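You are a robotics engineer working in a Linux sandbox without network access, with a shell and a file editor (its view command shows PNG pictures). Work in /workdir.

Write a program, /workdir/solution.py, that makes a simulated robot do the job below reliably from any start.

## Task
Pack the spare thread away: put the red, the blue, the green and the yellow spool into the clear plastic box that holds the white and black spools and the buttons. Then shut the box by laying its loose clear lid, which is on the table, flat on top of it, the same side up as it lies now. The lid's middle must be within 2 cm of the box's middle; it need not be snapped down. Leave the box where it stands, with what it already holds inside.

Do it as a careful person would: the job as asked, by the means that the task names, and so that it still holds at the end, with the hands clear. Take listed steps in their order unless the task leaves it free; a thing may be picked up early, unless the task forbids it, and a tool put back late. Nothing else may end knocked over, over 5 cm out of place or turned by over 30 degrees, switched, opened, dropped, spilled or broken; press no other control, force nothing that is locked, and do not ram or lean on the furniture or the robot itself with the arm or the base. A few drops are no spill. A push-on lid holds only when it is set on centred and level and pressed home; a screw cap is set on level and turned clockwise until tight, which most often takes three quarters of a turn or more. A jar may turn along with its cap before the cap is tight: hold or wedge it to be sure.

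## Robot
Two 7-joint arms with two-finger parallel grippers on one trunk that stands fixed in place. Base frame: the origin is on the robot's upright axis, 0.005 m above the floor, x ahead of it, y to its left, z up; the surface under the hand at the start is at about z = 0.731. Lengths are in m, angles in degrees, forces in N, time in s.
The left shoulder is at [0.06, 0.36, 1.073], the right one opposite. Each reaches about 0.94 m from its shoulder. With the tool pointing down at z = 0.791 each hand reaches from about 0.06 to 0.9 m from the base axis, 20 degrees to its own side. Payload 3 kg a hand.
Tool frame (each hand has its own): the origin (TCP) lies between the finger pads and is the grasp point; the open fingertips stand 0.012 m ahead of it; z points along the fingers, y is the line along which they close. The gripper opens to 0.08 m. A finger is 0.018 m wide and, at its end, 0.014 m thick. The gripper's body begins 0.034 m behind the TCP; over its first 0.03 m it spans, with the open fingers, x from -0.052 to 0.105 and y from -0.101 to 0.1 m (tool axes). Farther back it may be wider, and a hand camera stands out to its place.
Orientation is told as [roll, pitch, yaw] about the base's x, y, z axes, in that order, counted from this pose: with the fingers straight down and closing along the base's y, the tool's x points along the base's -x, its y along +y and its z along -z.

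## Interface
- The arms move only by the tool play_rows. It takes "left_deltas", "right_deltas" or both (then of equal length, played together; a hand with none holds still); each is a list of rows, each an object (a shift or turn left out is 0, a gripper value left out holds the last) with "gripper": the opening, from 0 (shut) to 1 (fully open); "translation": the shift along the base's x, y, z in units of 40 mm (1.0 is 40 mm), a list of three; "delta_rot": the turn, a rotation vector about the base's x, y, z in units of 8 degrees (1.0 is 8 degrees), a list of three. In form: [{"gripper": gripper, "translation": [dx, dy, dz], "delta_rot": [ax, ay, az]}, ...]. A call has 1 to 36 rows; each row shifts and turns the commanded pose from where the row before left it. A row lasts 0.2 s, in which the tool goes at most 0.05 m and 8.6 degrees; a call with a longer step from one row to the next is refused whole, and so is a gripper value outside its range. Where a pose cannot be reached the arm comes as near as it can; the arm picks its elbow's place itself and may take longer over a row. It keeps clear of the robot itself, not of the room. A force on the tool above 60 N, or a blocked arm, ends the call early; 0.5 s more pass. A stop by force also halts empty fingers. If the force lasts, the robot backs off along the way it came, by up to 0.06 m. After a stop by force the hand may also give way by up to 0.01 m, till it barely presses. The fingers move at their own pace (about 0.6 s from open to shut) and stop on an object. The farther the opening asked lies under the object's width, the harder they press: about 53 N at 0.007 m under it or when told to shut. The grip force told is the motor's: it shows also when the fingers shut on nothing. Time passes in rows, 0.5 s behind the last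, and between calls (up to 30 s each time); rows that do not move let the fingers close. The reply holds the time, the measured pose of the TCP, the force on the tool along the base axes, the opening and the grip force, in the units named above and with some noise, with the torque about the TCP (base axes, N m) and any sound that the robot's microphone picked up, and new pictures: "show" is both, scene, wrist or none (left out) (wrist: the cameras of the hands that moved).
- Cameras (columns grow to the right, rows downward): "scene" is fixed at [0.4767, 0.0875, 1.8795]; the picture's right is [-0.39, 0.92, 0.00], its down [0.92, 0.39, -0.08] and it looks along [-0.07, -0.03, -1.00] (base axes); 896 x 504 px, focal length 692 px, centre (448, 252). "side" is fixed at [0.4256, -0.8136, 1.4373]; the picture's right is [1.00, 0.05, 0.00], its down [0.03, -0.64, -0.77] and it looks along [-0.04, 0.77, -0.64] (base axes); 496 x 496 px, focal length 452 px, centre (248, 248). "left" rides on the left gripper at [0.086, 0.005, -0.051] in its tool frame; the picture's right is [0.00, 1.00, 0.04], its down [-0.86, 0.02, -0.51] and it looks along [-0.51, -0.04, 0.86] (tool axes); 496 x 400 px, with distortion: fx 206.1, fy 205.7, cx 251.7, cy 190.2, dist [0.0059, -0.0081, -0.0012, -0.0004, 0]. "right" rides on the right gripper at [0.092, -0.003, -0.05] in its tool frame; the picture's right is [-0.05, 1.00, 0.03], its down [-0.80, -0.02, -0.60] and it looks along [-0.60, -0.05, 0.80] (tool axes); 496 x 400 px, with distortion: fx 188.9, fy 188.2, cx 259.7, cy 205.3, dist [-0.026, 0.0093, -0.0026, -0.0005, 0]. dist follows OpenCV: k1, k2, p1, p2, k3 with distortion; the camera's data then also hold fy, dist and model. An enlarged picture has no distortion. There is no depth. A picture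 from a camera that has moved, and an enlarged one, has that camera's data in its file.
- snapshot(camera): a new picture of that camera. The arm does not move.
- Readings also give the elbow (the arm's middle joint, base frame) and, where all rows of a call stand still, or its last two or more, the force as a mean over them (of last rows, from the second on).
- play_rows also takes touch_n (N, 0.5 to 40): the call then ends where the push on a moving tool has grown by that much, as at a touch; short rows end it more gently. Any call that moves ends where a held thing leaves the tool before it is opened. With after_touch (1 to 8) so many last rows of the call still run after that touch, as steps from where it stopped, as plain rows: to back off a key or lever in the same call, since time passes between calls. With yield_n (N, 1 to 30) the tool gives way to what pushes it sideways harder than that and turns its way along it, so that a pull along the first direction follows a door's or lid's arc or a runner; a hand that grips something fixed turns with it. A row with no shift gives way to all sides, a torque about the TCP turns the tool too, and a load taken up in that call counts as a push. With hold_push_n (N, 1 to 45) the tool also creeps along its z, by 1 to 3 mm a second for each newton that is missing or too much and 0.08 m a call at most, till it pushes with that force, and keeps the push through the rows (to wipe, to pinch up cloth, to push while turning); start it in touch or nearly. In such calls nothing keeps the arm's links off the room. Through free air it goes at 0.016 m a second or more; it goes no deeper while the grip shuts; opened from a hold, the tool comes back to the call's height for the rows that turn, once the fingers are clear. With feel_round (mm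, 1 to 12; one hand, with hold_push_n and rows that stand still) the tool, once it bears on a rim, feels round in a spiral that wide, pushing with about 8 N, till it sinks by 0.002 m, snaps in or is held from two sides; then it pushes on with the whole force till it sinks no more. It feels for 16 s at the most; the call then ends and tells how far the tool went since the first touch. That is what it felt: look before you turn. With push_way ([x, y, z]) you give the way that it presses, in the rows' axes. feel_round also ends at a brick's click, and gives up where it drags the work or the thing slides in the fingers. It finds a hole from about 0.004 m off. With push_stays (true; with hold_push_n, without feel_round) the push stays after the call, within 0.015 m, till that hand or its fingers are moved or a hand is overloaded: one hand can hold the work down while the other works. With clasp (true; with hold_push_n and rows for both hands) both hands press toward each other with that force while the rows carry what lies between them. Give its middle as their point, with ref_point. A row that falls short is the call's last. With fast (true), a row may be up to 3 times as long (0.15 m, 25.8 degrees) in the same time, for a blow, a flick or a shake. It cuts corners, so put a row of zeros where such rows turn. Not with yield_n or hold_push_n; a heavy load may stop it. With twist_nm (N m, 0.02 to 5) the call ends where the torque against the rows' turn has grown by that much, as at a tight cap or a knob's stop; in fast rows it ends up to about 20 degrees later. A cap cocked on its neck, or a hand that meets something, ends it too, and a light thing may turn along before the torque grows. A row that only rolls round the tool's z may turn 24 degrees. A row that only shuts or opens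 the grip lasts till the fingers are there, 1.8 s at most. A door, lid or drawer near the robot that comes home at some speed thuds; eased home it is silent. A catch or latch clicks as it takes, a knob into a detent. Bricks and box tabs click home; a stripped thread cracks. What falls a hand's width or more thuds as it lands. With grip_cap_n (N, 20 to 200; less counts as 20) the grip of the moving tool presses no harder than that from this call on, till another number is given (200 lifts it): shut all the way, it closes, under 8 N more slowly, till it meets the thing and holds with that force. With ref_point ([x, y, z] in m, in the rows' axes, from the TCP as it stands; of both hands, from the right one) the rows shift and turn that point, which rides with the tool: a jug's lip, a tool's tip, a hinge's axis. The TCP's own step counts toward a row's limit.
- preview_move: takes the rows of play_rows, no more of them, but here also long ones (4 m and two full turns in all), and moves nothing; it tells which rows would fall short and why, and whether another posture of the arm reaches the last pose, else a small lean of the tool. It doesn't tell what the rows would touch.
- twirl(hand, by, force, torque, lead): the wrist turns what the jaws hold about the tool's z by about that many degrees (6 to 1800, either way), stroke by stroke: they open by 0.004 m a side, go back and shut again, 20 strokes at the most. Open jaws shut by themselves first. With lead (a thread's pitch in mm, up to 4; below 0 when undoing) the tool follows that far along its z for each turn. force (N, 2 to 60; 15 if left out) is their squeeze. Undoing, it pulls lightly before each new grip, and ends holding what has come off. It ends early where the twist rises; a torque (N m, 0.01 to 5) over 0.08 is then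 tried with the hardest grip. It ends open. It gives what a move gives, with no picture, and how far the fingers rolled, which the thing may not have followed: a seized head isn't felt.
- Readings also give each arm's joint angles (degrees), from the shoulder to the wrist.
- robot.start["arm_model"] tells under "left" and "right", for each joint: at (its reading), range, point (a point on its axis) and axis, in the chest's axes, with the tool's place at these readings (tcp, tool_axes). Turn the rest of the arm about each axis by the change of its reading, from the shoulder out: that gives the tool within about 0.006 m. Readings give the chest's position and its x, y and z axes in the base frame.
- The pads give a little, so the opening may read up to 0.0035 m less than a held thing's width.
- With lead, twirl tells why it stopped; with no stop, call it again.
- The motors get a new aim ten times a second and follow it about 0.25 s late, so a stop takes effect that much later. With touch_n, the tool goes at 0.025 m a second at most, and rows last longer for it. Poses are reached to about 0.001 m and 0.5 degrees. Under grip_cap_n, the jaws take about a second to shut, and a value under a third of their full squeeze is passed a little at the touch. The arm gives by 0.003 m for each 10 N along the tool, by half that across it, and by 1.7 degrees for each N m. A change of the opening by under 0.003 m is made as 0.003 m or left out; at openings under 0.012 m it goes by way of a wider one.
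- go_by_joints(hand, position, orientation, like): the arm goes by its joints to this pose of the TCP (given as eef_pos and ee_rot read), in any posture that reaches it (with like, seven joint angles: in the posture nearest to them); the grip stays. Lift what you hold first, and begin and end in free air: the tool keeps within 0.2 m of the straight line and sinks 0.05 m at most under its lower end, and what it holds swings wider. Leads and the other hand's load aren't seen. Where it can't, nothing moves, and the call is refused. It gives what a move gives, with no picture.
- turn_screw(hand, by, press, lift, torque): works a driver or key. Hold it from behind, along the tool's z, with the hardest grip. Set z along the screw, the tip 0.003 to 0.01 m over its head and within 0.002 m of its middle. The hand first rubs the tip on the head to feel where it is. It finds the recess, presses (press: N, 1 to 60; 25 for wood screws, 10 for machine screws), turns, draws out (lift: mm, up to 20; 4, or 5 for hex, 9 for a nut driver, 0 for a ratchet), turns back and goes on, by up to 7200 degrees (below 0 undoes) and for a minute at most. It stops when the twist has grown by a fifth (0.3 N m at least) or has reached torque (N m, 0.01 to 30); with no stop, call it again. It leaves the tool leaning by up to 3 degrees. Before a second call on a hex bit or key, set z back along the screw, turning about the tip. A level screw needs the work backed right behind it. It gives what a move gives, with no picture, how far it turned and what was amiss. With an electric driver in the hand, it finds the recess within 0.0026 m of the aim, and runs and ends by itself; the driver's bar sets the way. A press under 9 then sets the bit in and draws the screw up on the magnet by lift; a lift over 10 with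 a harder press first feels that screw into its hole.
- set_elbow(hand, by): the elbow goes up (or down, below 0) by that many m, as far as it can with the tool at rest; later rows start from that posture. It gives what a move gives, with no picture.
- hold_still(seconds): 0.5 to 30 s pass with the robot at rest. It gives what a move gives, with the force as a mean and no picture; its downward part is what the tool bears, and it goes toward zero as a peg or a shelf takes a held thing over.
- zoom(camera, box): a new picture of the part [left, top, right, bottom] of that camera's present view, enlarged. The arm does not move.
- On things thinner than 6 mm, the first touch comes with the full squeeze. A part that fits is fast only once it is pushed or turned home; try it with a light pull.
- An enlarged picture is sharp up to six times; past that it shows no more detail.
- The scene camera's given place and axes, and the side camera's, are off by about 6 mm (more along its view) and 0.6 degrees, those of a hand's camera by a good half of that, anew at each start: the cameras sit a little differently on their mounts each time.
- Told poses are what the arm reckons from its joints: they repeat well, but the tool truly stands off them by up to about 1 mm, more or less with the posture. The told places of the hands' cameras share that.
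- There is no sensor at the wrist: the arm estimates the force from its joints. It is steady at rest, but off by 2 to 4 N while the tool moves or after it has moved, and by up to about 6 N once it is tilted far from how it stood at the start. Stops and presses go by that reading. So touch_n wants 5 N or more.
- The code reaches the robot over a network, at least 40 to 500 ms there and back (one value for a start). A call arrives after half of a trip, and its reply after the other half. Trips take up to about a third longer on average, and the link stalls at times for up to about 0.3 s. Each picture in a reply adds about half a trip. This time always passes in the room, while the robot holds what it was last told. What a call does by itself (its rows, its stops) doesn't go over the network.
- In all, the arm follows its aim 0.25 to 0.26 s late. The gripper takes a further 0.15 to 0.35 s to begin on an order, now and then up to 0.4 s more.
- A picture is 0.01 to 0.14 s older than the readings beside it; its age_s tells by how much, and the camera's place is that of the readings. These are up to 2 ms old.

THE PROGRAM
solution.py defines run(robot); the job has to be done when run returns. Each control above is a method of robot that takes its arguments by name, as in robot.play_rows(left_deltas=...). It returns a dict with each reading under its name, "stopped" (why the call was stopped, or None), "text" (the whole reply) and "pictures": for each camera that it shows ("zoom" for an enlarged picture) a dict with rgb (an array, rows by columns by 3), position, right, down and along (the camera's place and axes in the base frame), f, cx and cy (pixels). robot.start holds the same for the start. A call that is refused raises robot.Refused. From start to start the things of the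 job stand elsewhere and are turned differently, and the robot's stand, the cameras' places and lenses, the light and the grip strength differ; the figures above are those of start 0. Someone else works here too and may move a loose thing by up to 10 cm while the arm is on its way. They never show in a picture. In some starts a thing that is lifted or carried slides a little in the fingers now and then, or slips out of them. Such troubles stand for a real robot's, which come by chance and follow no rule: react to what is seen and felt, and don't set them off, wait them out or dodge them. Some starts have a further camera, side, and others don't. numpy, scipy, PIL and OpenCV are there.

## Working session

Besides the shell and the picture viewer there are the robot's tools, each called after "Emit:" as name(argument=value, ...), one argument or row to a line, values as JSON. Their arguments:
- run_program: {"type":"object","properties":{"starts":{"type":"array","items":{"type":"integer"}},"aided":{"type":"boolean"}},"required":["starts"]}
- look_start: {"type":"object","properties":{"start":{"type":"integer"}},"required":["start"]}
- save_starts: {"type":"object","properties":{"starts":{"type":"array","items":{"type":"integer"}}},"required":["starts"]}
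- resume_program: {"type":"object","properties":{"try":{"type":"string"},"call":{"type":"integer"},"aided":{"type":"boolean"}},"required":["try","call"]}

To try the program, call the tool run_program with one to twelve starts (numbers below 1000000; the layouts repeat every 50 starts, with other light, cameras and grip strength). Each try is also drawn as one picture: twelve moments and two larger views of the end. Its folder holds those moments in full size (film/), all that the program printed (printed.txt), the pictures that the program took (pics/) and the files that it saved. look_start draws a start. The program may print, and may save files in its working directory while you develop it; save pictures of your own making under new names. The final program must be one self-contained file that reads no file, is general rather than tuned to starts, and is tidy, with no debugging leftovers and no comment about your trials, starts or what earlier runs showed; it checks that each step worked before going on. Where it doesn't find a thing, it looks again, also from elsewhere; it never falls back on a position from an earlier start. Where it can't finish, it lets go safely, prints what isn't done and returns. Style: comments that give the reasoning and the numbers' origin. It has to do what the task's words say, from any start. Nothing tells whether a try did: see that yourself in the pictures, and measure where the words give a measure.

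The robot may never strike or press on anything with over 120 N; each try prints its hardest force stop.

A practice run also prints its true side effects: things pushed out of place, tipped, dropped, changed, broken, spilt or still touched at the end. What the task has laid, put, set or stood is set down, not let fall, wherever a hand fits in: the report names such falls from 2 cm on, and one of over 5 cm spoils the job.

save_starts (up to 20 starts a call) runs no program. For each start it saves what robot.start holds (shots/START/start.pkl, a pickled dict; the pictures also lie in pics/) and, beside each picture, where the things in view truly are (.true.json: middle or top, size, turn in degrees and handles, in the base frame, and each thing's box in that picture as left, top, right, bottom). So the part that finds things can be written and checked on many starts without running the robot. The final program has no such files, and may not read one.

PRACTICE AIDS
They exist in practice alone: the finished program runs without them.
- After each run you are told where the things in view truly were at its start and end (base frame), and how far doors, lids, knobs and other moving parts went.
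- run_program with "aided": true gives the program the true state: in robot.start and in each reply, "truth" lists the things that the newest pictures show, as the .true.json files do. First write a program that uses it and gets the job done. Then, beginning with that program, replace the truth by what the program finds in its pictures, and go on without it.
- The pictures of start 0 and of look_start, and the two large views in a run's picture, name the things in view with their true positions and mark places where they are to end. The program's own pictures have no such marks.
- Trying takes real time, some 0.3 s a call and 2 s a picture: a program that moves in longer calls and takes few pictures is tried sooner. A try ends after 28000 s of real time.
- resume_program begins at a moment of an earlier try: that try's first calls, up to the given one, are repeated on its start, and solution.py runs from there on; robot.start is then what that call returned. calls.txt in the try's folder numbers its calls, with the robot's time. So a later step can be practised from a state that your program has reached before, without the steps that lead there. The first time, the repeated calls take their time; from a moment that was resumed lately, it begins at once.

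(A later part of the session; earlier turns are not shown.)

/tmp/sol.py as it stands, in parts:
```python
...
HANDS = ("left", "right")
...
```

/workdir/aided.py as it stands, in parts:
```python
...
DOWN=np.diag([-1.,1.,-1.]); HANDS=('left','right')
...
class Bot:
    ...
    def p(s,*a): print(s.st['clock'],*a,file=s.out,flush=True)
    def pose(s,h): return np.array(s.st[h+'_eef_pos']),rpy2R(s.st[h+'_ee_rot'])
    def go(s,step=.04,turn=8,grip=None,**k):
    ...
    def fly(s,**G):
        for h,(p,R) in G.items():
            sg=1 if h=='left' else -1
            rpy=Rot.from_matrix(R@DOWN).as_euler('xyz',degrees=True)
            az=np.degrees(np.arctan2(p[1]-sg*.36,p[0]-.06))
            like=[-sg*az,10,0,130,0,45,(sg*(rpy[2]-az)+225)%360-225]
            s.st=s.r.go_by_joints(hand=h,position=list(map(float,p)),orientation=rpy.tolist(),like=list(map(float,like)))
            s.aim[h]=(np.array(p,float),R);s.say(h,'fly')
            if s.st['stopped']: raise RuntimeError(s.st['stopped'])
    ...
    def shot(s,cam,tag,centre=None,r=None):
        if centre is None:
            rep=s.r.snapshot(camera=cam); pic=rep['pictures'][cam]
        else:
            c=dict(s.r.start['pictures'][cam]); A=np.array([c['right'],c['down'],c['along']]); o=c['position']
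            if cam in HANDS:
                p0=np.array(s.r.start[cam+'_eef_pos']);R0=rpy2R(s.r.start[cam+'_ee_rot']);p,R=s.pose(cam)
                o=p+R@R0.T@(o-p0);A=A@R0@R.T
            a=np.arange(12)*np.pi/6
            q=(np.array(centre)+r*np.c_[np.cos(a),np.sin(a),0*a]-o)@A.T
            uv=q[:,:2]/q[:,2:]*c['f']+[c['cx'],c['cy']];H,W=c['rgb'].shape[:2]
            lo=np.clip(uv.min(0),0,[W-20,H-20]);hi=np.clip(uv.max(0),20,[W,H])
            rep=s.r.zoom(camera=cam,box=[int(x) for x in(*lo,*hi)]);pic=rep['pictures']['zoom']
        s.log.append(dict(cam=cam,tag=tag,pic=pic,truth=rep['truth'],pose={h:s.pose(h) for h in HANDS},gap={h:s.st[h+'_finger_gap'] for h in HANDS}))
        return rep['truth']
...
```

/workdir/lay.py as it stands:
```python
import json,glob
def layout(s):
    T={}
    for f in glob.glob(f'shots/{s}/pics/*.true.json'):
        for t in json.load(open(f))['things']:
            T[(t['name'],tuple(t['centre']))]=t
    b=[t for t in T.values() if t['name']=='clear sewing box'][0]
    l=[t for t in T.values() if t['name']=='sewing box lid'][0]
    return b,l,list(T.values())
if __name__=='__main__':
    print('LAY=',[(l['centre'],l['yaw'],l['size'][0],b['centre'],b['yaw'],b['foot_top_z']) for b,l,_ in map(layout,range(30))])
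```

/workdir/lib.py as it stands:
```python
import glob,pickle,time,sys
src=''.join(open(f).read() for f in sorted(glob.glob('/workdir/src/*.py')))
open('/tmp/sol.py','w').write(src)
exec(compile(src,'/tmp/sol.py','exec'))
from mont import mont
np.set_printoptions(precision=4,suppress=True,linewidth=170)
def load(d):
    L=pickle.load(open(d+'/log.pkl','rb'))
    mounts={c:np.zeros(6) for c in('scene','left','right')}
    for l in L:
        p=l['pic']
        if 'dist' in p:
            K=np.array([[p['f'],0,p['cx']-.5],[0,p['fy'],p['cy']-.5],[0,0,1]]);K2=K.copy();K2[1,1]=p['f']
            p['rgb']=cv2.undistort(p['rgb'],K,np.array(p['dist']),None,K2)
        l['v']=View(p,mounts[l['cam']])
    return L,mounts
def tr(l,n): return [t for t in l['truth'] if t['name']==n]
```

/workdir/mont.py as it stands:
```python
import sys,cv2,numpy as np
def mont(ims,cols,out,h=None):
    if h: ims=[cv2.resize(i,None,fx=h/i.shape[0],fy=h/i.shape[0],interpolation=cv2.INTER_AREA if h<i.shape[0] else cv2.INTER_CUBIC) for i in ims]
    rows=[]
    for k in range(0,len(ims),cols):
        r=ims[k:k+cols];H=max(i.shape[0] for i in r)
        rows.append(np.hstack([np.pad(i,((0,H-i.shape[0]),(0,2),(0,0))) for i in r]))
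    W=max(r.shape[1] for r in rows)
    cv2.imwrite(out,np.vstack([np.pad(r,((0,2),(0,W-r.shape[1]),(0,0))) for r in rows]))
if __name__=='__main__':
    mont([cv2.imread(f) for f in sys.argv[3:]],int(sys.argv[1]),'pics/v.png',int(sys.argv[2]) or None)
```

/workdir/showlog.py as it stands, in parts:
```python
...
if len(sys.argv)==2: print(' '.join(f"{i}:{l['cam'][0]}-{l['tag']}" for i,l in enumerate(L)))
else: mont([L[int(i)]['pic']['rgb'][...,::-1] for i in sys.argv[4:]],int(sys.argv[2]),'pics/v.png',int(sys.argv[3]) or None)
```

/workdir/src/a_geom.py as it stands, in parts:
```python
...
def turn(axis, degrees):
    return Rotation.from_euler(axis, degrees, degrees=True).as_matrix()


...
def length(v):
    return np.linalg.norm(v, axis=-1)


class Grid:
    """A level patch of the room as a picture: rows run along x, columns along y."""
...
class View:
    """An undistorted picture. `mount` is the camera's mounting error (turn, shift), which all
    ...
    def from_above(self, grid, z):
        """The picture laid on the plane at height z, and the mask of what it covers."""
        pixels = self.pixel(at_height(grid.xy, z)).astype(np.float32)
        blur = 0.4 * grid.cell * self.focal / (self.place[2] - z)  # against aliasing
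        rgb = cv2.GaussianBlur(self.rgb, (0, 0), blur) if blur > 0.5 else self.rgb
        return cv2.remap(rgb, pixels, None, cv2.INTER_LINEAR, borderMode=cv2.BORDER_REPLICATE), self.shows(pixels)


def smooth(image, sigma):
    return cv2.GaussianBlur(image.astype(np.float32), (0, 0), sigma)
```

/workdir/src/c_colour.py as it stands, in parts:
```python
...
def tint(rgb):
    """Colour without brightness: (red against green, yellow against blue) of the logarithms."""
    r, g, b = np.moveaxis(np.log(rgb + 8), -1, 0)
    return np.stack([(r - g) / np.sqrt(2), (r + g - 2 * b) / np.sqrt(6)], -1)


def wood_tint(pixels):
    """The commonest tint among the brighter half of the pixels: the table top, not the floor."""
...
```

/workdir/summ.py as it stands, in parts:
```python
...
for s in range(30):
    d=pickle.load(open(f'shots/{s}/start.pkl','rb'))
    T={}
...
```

Emit:
run_program(
  starts=[2,18,21,8],
  aided=true,
)

```text
start 2: the program ran to its end; ended at 298 s after 165 calls; force stops 0; side effects: none; picture: runs/008_start2/film.png
truly, at the start (base frame, m): thread spool middle [0.507, 0.375, 0.84], turned 39.0 degrees; clear sewing box middle [0.474, 0.058, 0.852], turned -178.0 degrees; thread spool middle [0.522, 0.5, 0.84], turned -149.0 degrees; thread spool middle [0.544, 0.444, 0.84], turned 38.0 degrees; thread spool middle [0.422, 0.313, 0.84], turned 61.0 degrees; sewing box lid middle [0.346, -0.378, 0.817], turned -96.0 degrees; lid middle [0.818, -0.147, 0.939], turned -91.0 degrees; thread spool middle [0.475, 0.036, 0.844], turned -178.0 degrees; small steel dish middle [0.715, -0.119, 0.828], turned -117.0 degrees; cleaning brush middle [0.729, -0.028, 0.821], turned -7.0 degrees; thread spool middle [0.516,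 0.097, 0.844], turned -178.0 degrees; isopropyl alcohol bottle middle [0.818, -0.147, 0.878], turned -91.0 degrees; cross-head screwdriver middle [0.746, 0.026, 0.818], turned 7.0 degrees; star screwdriver middle [0.716, 0.068, 0.818], turned -5.0 degrees; flat screwdriver middle [0.695, 0.106, 0.818], turned 6.0 degrees; black test lead middle [0.72, -0.236, 0.819]
truly, at the end (base frame, m): thread spool middle [0.49, 0.057, 0.844], turned -41.0 degrees; clear sewing box middle [0.475, 0.057, 0.852], turned -178.0 degrees; thread spool middle [0.426, 0.06, 0.846], turned -118.0 degrees; thread spool middle [0.545, 0.051, 0.844], turned 49.0 degrees; thread spool middle [0.552, 0.119, 0.829], turned -74.0 degrees; sewing box lid middle [0.476, 0.055, 0.896], turned 2.0 degrees; thread spool middle [0.475, 0.036, 0.844], turned -178.0 degrees; thread spool middle [0.516, 0.096, 0.844], turned 178.0 degrees; coat button middle [0.427, 0.04, 0.818], turned -178.0 degrees; coat button middle [0.425, 0.088, 0.818], turned -178.0 degrees; coat button middle [0.391, 0.039, 0.818], turned -178.0 degrees; coat button middle [0.39, 0.087, 0.818], turned -178.0 degrees; flat screwdriver middle [0.695, 0.106, 0.818], turned 6.0 degrees; star screwdriver middle [0.716, 0.068, 0.818], turned -5.0 degrees; cross-head screwdriver middle [0.746, 0.026, 0.818], turned 7.0 degrees; cleaning brush middle [0.729, -0.028, 0.821], turned -7.0 degrees
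truly, parts that move: multimeter dial turns from 0 (shut) to 100 (open) degrees: 0 at the start, 0 to 0 on the way, 0 at the end
drag [ 0.02 -0.01 10.  ] [ 0.02 -0.01  0.  ] 10.0
[([0.475, 0.057, 0.852], -178.0, 0), ([0.476, 0.055, 0.896], 2.0, 1)]

start 18: the program ran to its end; ended at 227 s after 165 calls; force stops 0; side effects: none; picture: runs/008_start18/film.png
truly, at the start (base frame, m): thread spool middle [0.53, 0.124, 0.823], turned 70.0 degrees; clear sewing box middle [0.673, 0.082, 0.834], turned -87.0 degrees; thread spool middle [0.546, 0.388, 0.823], turned -172.0 degrees; thread spool middle [0.561, 0.446, 0.823], turned 27.0 degrees; thread spool middle [0.662, 0.378, 0.823], turned -68.0 degrees; sewing box lid middle [0.581, -0.441, 0.8], turned -87.0 degrees; thread spool middle [0.634, 0.122, 0.828], turned -87.0 degrees; coat button middle [0.645, 0.0, 0.801], turned -87.0 degrees; coat button middle [0.692, 0.002, 0.801], turned -87.0 degrees; coat button middle [0.643, 0.034, 0.801], turned -87.0 degrees; thread spool middle [0.693, 0.083, 0.828], turned -87.0 degrees; coat button middle [0.69, 0.036, 0.801], turned -87.0 degrees
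truly, at the end (base frame, m): thread spool middle [0.642, 0.073, 0.813], turned -88.0 degrees; clear sewing box middle [0.673, 0.082, 0.834], turned -87.0 degrees; thread spool middle [0.672, 0.128, 0.828], turned 133.0 degrees; thread spool middle [0.697, 0.051, 0.83], turned 33.0 degrees; thread spool middle [0.666, 0.013, 0.828], turned -153.0 degrees; sewing box lid middle [0.673, 0.085, 0.876], turned -87.0 degrees; thread spool middle [0.705, 0.08, 0.828], turned -99.0 degrees; thread spool middle [0.635, 0.122, 0.828], turned -88.0 degrees; coat button middle [0.691, 0.036, 0.801], turned -87.0 degrees; coat button middle [0.644, 0.034, 0.801], turned -87.0 degrees; coat button middle [0.692, 0.002, 0.801], turned -87.0 degrees; coat button middle [0.642, -0.004, 0.801], turned -82.0 degrees; plastic pry tool middle [0.853, 0.141, 0.798], turned 22.0 degrees; cross-head screwdriver middle [0.866, 0.004, 0.801], turned 12.0 degrees; star screwdriver middle [0.893, 0.039, 0.801], turned 4.0 degrees; flat screwdriver middle [0.904, 0.089, 0.801], turned 3.0 degrees
truly, parts that move: multimeter dial turns from 0 (shut) to 100 (open) degrees: 0 at the start, 0 to 0 on the way, 0 at the end; kitchen scale tare button slides from 0 (shut) to 2 (open) mm: -0 at the start, -0 to -0 on the way, -0 at the end
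drag [0.   0.08 0.  ] [0.002 0.079 0.   ] 0.0
[([0.673, 0.082, 0.834], -87.0, 0), ([0.673, 0.085, 0.876], -87.0, 1)]

start 21: the program ran to its end; ended at 209 s after 131 calls; force stops 0; side effects: none; picture: runs/008_start21/film.png
truly, at the start (base frame, m): thread spool middle [0.412, 0.357, 0.76], turned -101.0 degrees; clear sewing box middle [0.51, -0.098, 0.772], turned -85.0 degrees; thread spool middle [0.432, 0.144, 0.76], turned 29.0 degrees; thread spool middle [0.408, 0.241, 0.76], turned 119.0 degrees; thread spool middle [0.561, 0.39, 0.76], turned -114.0 degrees; sewing box lid middle [0.42, -0.393, 0.74], turned -92.0 degrees; thread spool middle [0.53, -0.096, 0.763], turned -85.0 degrees; coat button middle [0.528, -0.14, 0.741], turned -85.0 degrees; thread spool middle [0.473, -0.062, 0.763], turned -85.0 degrees; coat button middle [0.531, -0.172, 0.741], turned -85.0 degrees; cleaning brush middle [0.708, -0.046, 0.743], turned 8.0 degrees; small steel dish middle [0.752, -0.139, 0.749], turned -105.0 degrees; coat button middle [0.485, -0.143, 0.741], turned -85.0 degrees; coat button middle [0.487, -0.175, 0.741], turned -85.0 degrees; scrap circuit board middle [0.684, 0.375, 0.74], turned -86.0 degrees; scrap tray middle [0.688, 0.32, 0.75], turned -86.0 degrees
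truly, at the end (base frame, m): thread spool middle [0.485, -0.127, 0.752], turned 81.0 degrees; clear sewing box middle [0.511, -0.098, 0.772], turned -85.0 degrees; thread spool middle [0.51, -0.069, 0.763], turned 94.0 degrees; thread spool middle [0.535, -0.136, 0.766], turned 119.0 degrees; thread spool middle [0.472, -0.055, 0.812], turned -102.0 degrees; sewing box lid middle [0.432, -0.408, 0.74], turned -87.0 degrees; coat button middle [0.488, -0.176, 0.741], turned -85.0 degrees; coat button middle [0.485, -0.144, 0.741], turned -85.0 degrees; coat button middle [0.532, -0.172, 0.741], turned -85.0 degrees; coat button middle [0.529, -0.14, 0.741], turned -85.0 degrees; thread spool middle [0.533, -0.097, 0.763], turned -81.0 degrees; thread spool middle [0.474, -0.063, 0.763], turned -87.0 degrees; black test lead plug middle [0.699, -0.33, 0.772], turned -92.0 degrees; red test lead plug middle [0.698, -0.361, 0.772], turned -92.0 degrees; multimeter dial middle [0.75, -0.348, 0.768], turned to 0.0 degrees (shut 0.0, open 100.0); red test lead middle [0.752, -0.456, 0.741]
truly, parts that move: kitchen scale tare button slides from 0 (shut) to 2 (open) mm: -0 at the start, -0 to -0 on the way, -0 at the end; multimeter dial turns from 0 (shut) to 100 (open) degrees: 0 at the start, 0 to 0 on the way, 0 at the end
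drag [ 0.01 -0.02 10.  ] [ 0.012 -0.015  0.   ] 5.0
needs staging

start 8: the program ran to its end; ended at 176 s after 131 calls; force stops 0; side effects: none; picture: runs/008_start8/film.png
truly, at the start (base frame, m): thread spool middle [0.46, 0.266, 0.748], turned 23.0 degrees; clear sewing box middle [0.429, -0.068, 0.761], turned 7.0 degrees; thread spool middle [0.542, 0.268, 0.748], turned 18.0 degrees; thread spool middle [0.529, 0.325, 0.748], turned -12.0 degrees; thread spool middle [0.503, 0.217, 0.748], turned -22.0 degrees; sewing box lid middle [0.381, -0.358, 0.729], turned -89.0 degrees; lid middle [0.811, -0.08, 0.839], turned -118.0 degrees; black test lead plug middle [0.652, -0.279, 0.761], turned -89.0 degrees; red test lead plug middle [0.653, -0.31, 0.761], turned -89.0 degrees; multimeter dial middle [0.704, -0.293, 0.757], turned to 0.0 degrees (shut 0.0, open 100.0); black test lead middle [0.698, -0.194, 0.731]; multimeter middle [0.705, -0.293, 0.739], turned -89.0 degrees; black test probe middle [0.738, -0.229, 0.73], turned 1.0 degrees; isopropyl alcohol bottle middle [0.811, -0.08, 0.784], turned -118.0 degrees; small steel dish middle [0.674, -0.071, 0.739], turned -61.0 degrees; scrap circuit board middle [0.675, 0.284, 0.73], turned -91.0 degrees
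truly, at the end (base frame, m): thread spool middle [0.426, -0.077, 0.74], turned 17.0 degrees; clear sewing box middle [0.429, -0.063, 0.761], turned 7.0 degrees; thread spool middle [0.475, -0.062, 0.754], turned 104.0 degrees; thread spool middle [0.375, -0.068, 0.752], turned 9.0 degrees; thread spool middle [0.437, -0.034, 0.798], turned -77.0 degrees; sewing box lid middle [0.379, -0.36, 0.729], turned -88.0 degrees; thread spool middle [0.395, -0.102, 0.752], turned 7.0 degrees; coat button middle [0.475, -0.087, 0.73], turned 7.0 degrees; thread spool middle [0.428, -0.031, 0.752], turned -3.0 degrees; coat button middle [0.507, -0.083, 0.73], turned 7.0 degrees; coat button middle [0.47, -0.044, 0.73], turned 7.0 degrees; coat button middle [0.501, -0.04, 0.73], turned 7.0 degrees; black test lead plug middle [0.652, -0.279, 0.761], turned -89.0 degrees; red test lead plug middle [0.653, -0.31, 0.761], turned -89.0 degrees; multimeter dial middle [0.704, -0.293, 0.757], turned to 0.0 degrees (shut 0.0, open 100.0); black test lead middle [0.698, -0.194, 0.731]
truly, parts that move: multimeter dial turns from 0 (shut) to 100 (open) degrees: 0 at the start, 0 to 0 on the way, 0 at the end; kitchen scale tare button slides from 0 (shut) to 2 (open) mm: -0 at the start, -0 to -0 on the way, -0 at the end
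drag [ 0.e+00 -1.e-02  2.e+01] [-0.002 -0.002  0.   ] 1.0
needs staging
```

```bash
cd /workdir; python3 - <<'E'
import pickle
L=pickle.load(open('runs/008_start8/log.pkl','rb'))
for l in L:
    if l['tag'] in('contents','held','box'): print(l['cam'],l['tag'],[t['name'][:8] for t in l['truth']])
    if l['tag']=='held':break
E
grep -h -e onlid -e dragged runs/008_start*/log.txt;  sed -n '/gap to box/,$p' runs/008_start2/log.txt | cut -c1-160 | grep -v -e STOP -e fly; grep -h -e MOVED -e SLIP -e SOUND -e LAG runs/008_start*/log.txt; grep -h -e "over left" -e "gripped" runs/008_start8/log.txt
```

```text
scene box ['thread s', 'clear se', 'thread s', 'thread s', 'thread s', 'sewing b']
left box ['thread s', 'clear se', 'thread s', 'thread s', 'thread s', 'sewing b', 'thread s', 'thread s', 'coat but', 'coat but', 'coat but', 'coat but', 'cross-he', 'small st', 'star scr', 'flat scr']
left box ['thread s', 'clear se', 'thread s', 'thread s', 'thread s', 'sewing b', 'thread s', 'thread s', 'coat but', 'coat but', 'coat but', 'coat but', 'cross-he', 'small st', 'star scr', 'flat scr']
left box ['thread s', 'clear se', 'thread s', 'thread s', 'thread s', 'sewing b', 'thread s', 'thread s', 'coat but', 'coat but', 'coat but', 'coat but', 'small st', 'cross-he', 'star scr', 'flat scr']
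scene contents ['thread s', 'clear se', 'thread s', 'thread s', 'thread s', 'sewing b']
left held ['thread s', 'clear se', 'thread s', 'thread s', 'thread s', 'sewing b', 'thread s', 'thread s', 'coat but', 'coat but', 'coat but', 'coat but', 'cross-he', 'small st', 'star scr', 'flat scr']
155.9 onlid right [0.6008, -0.4414, 0.8187] [0.0, 12.0, 3.2] [0.6, 0.7, 0.8] 0.08 0.0 [-3.7, 28.1, -4.3, 118.3, -0.3, 45.4, -10.8]
160.5 dragged right [0.6025, -0.3602, 0.8184] [0.0, 11.7, 2.9] [0.7, -0.3, 5.7] 0.0796 0.0 [1.9, 27.5, -1.8, 119.3, 0.4, 44.9, -3.1]
205.2 onlid right [0.3662, -0.3776, 0.8359] [-0.1, 11.9, -6.2] [-3.4, 0.0, 2.5] 0.08 0.0 [-3.1, -3.7, -0.2, 165.0, 1.0, 30.7, 1.9]
208.3 dragged right [0.386, -0.3848, 0.8357] [0.0, 11.9, 3.9] [-4.4, -1.0, 5.9] 0.08 0.0 [-3.4, -1.0, -0.6, 161.5, -3.2, 31.4, -5.1]
191.3 onlid right [0.4401, -0.3927, 0.7582] [0.1, 11.8, -1.7] [0.8, 0.2, 0.6] 0.08 0.0 [-7.6, 20.2, 2.2, 149.3, -3.7, 22.4, -0.2]
194.2 dragged right [0.4508, -0.4085, 0.7579] [0.0, 11.9, 7.4] [-1.1, 5.5, 8.4] 0.08 0.1 [-8.3, 21.3, 1.0, 147.0, -8.4, 23.5, -6.7]
160.7 onlid right [0.4012, -0.3578, 0.7471] [0.1, 12.0, 1.0] [0.8, 1.9, 1.0] 0.08 0.0 [-3.4, 19.5, 2.8, 155.6, -4.1, 17.0, 2.4]
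164.2 dragged right [0.4004, -0.361, 0.7471] [0.0, 11.9, 20.5] [0.2, -0.4, 8.8] 0.08 0.1 [-0.9, 19.5, -0.4, 155.8, -15.2, 16.4, -6.8]
222.6 gap to box 0.0912102703708939
230.2 touch left [0.3561, -0.2438, 0.8252] [-0.1, -8.0, -86.0] [-0.5, -2.5, 2.3] 0.0795 0.2 [59.5, 37.8, 4.2, 104.6, 1.2, 30.4, -24.3]
232.9 touch right [0.3756, -0.5321, 0.8257] [0.0, -7.9, 94.0] [-5.2, 0.5, 1.5] 0.08 0.0 [-25.1, 3.3, -3.2, 159.8, 18.5, 22.2, -139.8]
237.8 clasped left [0.3579, -0.2559, 0.8252] [-0.1, -7.3, -86.1] [0.0, 15.0, 1.9] 0.0795 0.0 [60.1, 39.6, 4.0, 100.9, 0.7, 32.8, -23.5]
237.8 clasped right [0.3763, -0.5194, 0.828] [-0.3, -7.4, 93.9] [-1.0, -15.9, -0.5] 0.08 0.1 [-24.0, 2.1, -2.3, 161.2, 18.5, 21.2, -137.8]
237.8 [([0.474, 0.057, 0.852], -178.0, 0), ([0.367, -0.388, 0.817], -86.0, 0)]
243.3 lifted left [0.3582, -0.2564, 0.9196] [-0.1, -7.2, -86.1] [-0.9, 14.9, -0.3] 0.0795 0.2 [59.2, 30.2, 5.1, 100.9, 0.5, 42.4, -23.0]
243.3 lifted right [0.3767, -0.5194, 0.924] [-0.2, -7.4, 93.9] [-4.0, -17.0, -0.9] 0.08 0.1 [-26.1, -16.5, -2.7, 160.7, 8.7, 39.9, -129.4]
243.3 [([0.474, 0.057, 0.852], -178.0, 0), ([0.368, -0.388, 0.913], -86.0, 1)]
247.9 [-3.1, 15.5, -0.4] [0.9, -17.6, 0.1]
250.6 [-5.1, 12.7, -1.5] [2.7, -13.9, -0.1]
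253.1 [-6.2, 8.5, 1.3] [2.2, -11.6, -2.1]
255.6 [-8.5, 9.8, -1.2] [5.5, -11.9, -0.3]
258.1 [-7.3, 9.1, 1.7] [5.8, -11.2, 0.5]
260.6 [-9.8, 8.7, 1.0] [7.8, -8.5, 0.4]
263.1 [-10.4, 3.7, 0.2] [10.5, -7.1, -1.4]
265.6 [-12.8, 3.5, 2.4] [10.9, -5.0, 0.4]
268.2 [-16.1, 2.6, 0.2] [13.9, -4.7, -0.8]
270.7 [-15.0, 1.5, 1.9] [12.8, -2.7, -0.4]
273.2 [-16.5, -0.2, -1.3] [12.1, -0.7, -0.1]
275.6 [-15.3, -3.9, -0.3] [13.8, 1.4, 0.4]
275.6 overbox left [0.3434, 0.0518, 0.9216] [0.1, -7.6, 1.7] [-15.3, -3.9, -0.3] 0.0795 0.0 [55.2, -8.3, -7.4, 155.1, -14.3, 29.1, 61.8]
275.6 overbox right [0.6077, 0.0594, 0.9247] [0.1, -7.1, -178.2] [13.8, 1.4, 0.4] 0.08 0.1 [17.2, 39.6, 24.9, 85.5, -12.8, 64.2, -138.0]
275.6 [([0.474, 0.057, 0.852], -178.0, 0), ([0.476, 0.055, 0.913], 2.0, 0)]
279.9 down left [0.3427, 0.0511, 0.9063] [0.3, -7.6, 1.8] [-0.9, -1.6, 0.7] 0.0795 0.0 [54.7, -5.8, -7.1, 155.3, -15.1, 26.5, 62.7]
279.9 down right [0.6075, 0.0596, 0.9083] [-0.1, -7.0, -178.1] [-0.8, 1.1, -1.2] 0.08 0.0 [17.2, 40.7, 24.7, 86.2, -13.2, 62.3, -137.9]
279.9 [([0.475, 0.057, 0.852], -178.0, 0), ([0.476, 0.055, 0.896], 2.0, 1)]
62.0 LAG left 0.01042015113854957
183.6 LAG left 0.01316619656563792
83.0 LAG left 0.012508206943604772
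171.5 LAG left 0.014998855278472233
66.3 LAG left 0.013891980160465332
144.5 LAG left 0.017953572932291016
59.9 gripped left [0.4598, 0.2655, 0.7654] [0.1, -0.1, -20.2] [0.6, 0.2, 0.6] 0.0232 24.9 [11.1, 20.3, 1.3, 151.6, -4.3, 8.0, -3.6]
64.6 over left [0.4231, -0.0674, 0.8565] [0.0, 0.2, -75.1] [-0.6, 0.8, 0.7] 0.0232 24.3 [28.8, 22.8, 20.4, 124.7, -13.9, 34.8, -15.8]
85.9 gripped left [0.5418, 0.268, 0.765] [-0.1, 0.2, -79.8] [0.0, -0.4, 1.8] 0.023 25.5 [10.2, 26.8, 0.5, 136.9, -1.4, 16.4, -67.9]
90.6 over left [0.476, -0.0561, 0.8567] [-0.3, 0.0, 4.6] [0.1, 0.7, 0.8] 0.023 25.2 [48.1, 24.8, -3.1, 119.3, 2.5, 35.8, 47.8]
111.6 gripped left [0.5292, 0.3246, 0.7649] [0.0, 0.1, -20.0] [1.1, 0.1, 0.8] 0.023 25.6 [4.4, 25.1, -0.1, 140.7, 0.1, 14.3, -15.8]
116.8 over left [0.3758, -0.068, 0.8566] [-0.2, 0.1, -0.4] [0.8, -0.8, 1.2] 0.023 25.7 [39.6, 18.2, 13.4, 131.1, -7.6, 31.4, 58.5]
138.7 gripped left [0.5026, 0.2172, 0.7651] [0.2, -0.1, -19.9] [-1.5, -1.4, 2.9] 0.0232 25.4 [17.9, 24.6, 0.0, 141.8, -0.8, 13.4, -1.3]
142.8 over left [0.4342, -0.0311, 0.8566] [0.0, 0.1, -75.0] [-2.0, 2.4, 1.9] 0.0232 25.8 [29.8, 19.6, 15.9, 128.9, -9.9, 32.6, -21.7]
```

```bash
cd /workdir; cat > t1.py <<'E'
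from lib import *
from lay import layout
ims=[]
for s in (1,4,6,11,13,15,16,17,19,22,24,27):
    d=pickle.load(open(f'shots/{s}/start.pkl','rb'));b,l,_=layout(s)
    v=View(d['pictures']['scene'],np.zeros(6));g=Grid([.52,0],[.27,.66],.002)
    rgb,c=v.from_above(g,b['foot_top_z'][0]);w=wood_tint(rgb[c]);print(s,w)
    t=tint(smooth(rgb,1))@w/(w@w)
    ims.append(np.repeat(np.clip((1.25-t)*300,0,255)[...,None]*c[...,None],3,-1).astype(np.uint8))
mont(ims,3,'pics/v.png')
for s in range(30):
    d=pickle.load(open(f'shots/{s}/start.pkl','rb'))
    o=[]
    for h in HANDS:
        p=d['pictures'][h];R=turn('xyz',d[h+'_ee_rot'])@DOWN
        o+=[((p['position']-d[h+'_eef_pos'])@R).round(3),(p['along']@R).round(2),p['f']]
    if s%3==0:print(*o,p['rgb'].shape,d['pictures']['scene']['rgb'].shape,'dist' in d['pictures']['scene'])
E
python3 t1.py
```

```text
1 [0.0785 0.1951]
4 [0.0738 0.2747]
6 [0.0974 0.2666]
11 [0.1063 0.2729]
13 [0.0694 0.3006]
15 [0.0315 0.2361]
16 [0.123 0.21 ]
17 [0.1096 0.3318]
19 [0.014  0.0956]
22 [0.0816 0.2563]
24 [0.0832 0.2345]
27 [0.0859 0.3086]
[ 0.087  0.005 -0.051] [-0.51 -0.04  0.86] 206.1 [ 0.092 -0.003 -0.051] [-0.6  -0.05  0.8 ] 188.9 (400, 496, 3) (504, 896, 3) False
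[ 0.091 -0.004 -0.047] [-0.57 -0.    0.82] 222.1 [ 0.088  0.005 -0.05 ] [-0.62  0.05  0.78] 200.9 (400, 496, 3) (504, 896, 3) False
[ 0.091 -0.001 -0.047] [-0.55 -0.05  0.83] 199.5 [ 0.089 -0.001 -0.054] [-0.54  0.02  0.84] 235.7 (400, 496, 3) (504, 896, 3) False
[ 0.088 -0.    -0.049] [-0.6  -0.03  0.8 ] 188.8 [ 0.093  0.006 -0.052] [-0.56 -0.06  0.83] 179.9 (400, 496, 3) (504, 896, 3) False
[ 0.092  0.005 -0.05 ] [-0.62 -0.05  0.78] 174.4 [ 0.087 -0.005 -0.049] [-0.5   0.06  0.86] 225.6 (400, 496, 3) (504, 896, 3) False
[ 0.094  0.006 -0.051] [-0.54  0.05  0.84] 246.6 [ 0.088  0.001 -0.051] [-0.52  0.05  0.85] 263.8 (400, 496, 3) (504, 896, 3) False
[ 0.091 -0.005 -0.046] [-0.5   0.01  0.87] 234.8 [ 0.092  0.001 -0.055] [-0.51  0.04  0.86] 181.1 (400, 496, 3) (504, 896, 3) False
[ 0.091 -0.    -0.049] [-0.63  0.03  0.78] 211.2 [ 0.088 -0.004 -0.054] [-0.61 -0.02  0.79] 249.2 (400, 496, 3) (504, 896, 3) False
[ 0.084 -0.002 -0.048] [-0.53 -0.01  0.85] 229.3 [ 0.093 -0.004 -0.054] [-0.58 -0.06  0.81] 195.2 (400, 496, 3) (504, 896, 3) False
[ 0.091  0.005 -0.051] [-0.58 -0.04  0.82] 174.6 [ 0.09   0.006 -0.049] [-0.59 -0.06  0.81] 197.2 (400, 496, 3) (504, 896, 3) False
```

View /workdir/pics/v.png

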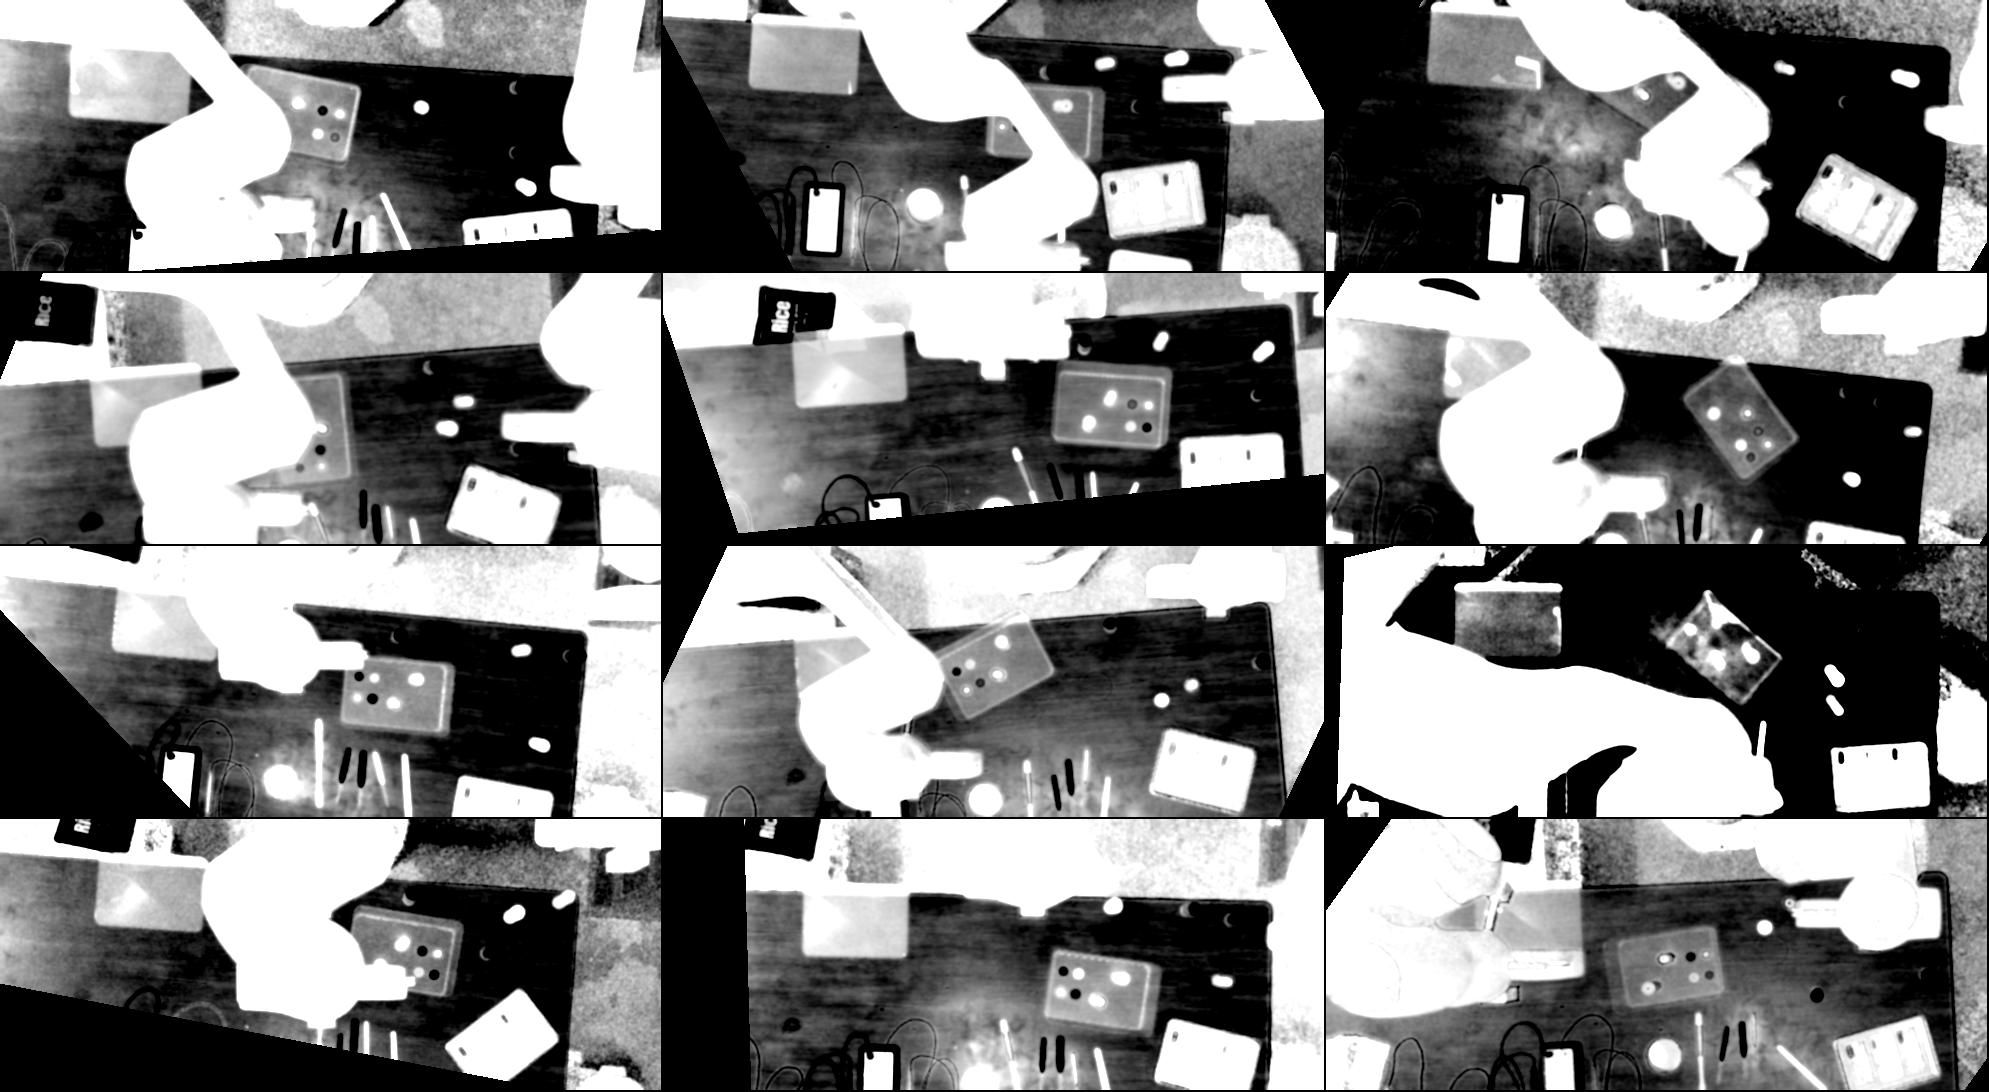

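```bash
cd /workdir; cat > t2.py <<'E'
from lib import *
from lay import layout
img=np.full((800,800,3),255,np.uint8)
def pt(t): return (int(400+t[0]*300),int(400-t[1]*300))
for k in np.arange(-1.25,1.3,.25):
    cv2.line(img,pt([k,-2]),pt([k,2]),(200,)*3 if k else (0,0,0));cv2.line(img,pt([-2,k]),pt([2,k]),(200,)*3 if k else (0,0,0))
crops=[]
for s in range(30):
    d=pickle.load(open(f'shots/{s}/start.pkl','rb'));rgb=d['pictures']['scene']['rgb'].astype(np.float32)
    for t in json.load(open(f'shots/{s}/pics/000_scene.true.json'))['things'] if (json:=__import__('json')) else 0:
        pass
    T=json.load(open(f'shots/{s}/pics/000_scene.true.json'))['things'];b,l,_=layout(s)
    for t in T:
        if t['name']=='thread spool' and t['foot_top_z'][0]<b['foot_top_z'][0]+.002:
            x0,y0,x1,y1=t['box'];w=np.median(tint(rgb[max(0,y0-12):y1+12,max(0,x0-12):x1+12]).reshape(-1,2),0)
            c=rgb[y0:y1,x0:x1].reshape(-1,3);a=length(tint(c)-w);c=np.median(c[a>np.percentile(a,65)],0)
            cv2.circle(img,pt(tint(c)),4,c[::-1].tolist(),-1);cv2.circle(img,pt(w),2,(0,0,0),-1)
ims=[]
for d in sorted(glob.glob('runs/008*')):
    L,m=load(d)
    for l in L:
        if l['tag']=='hover':
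            rgb=l['pic']['rgb'];ims.append(cv2.resize(rgb[...,::-1],(248,200)))
mont(ims,4,'pics/a.png');mont([img,cv2.imread('pics/a.png')],2,'pics/v.png')
E
sed -i "s/    for t in json.load.*/    import json/; /^        pass/d" t2.py; python3 t2.py
```

```text
(no output)
```

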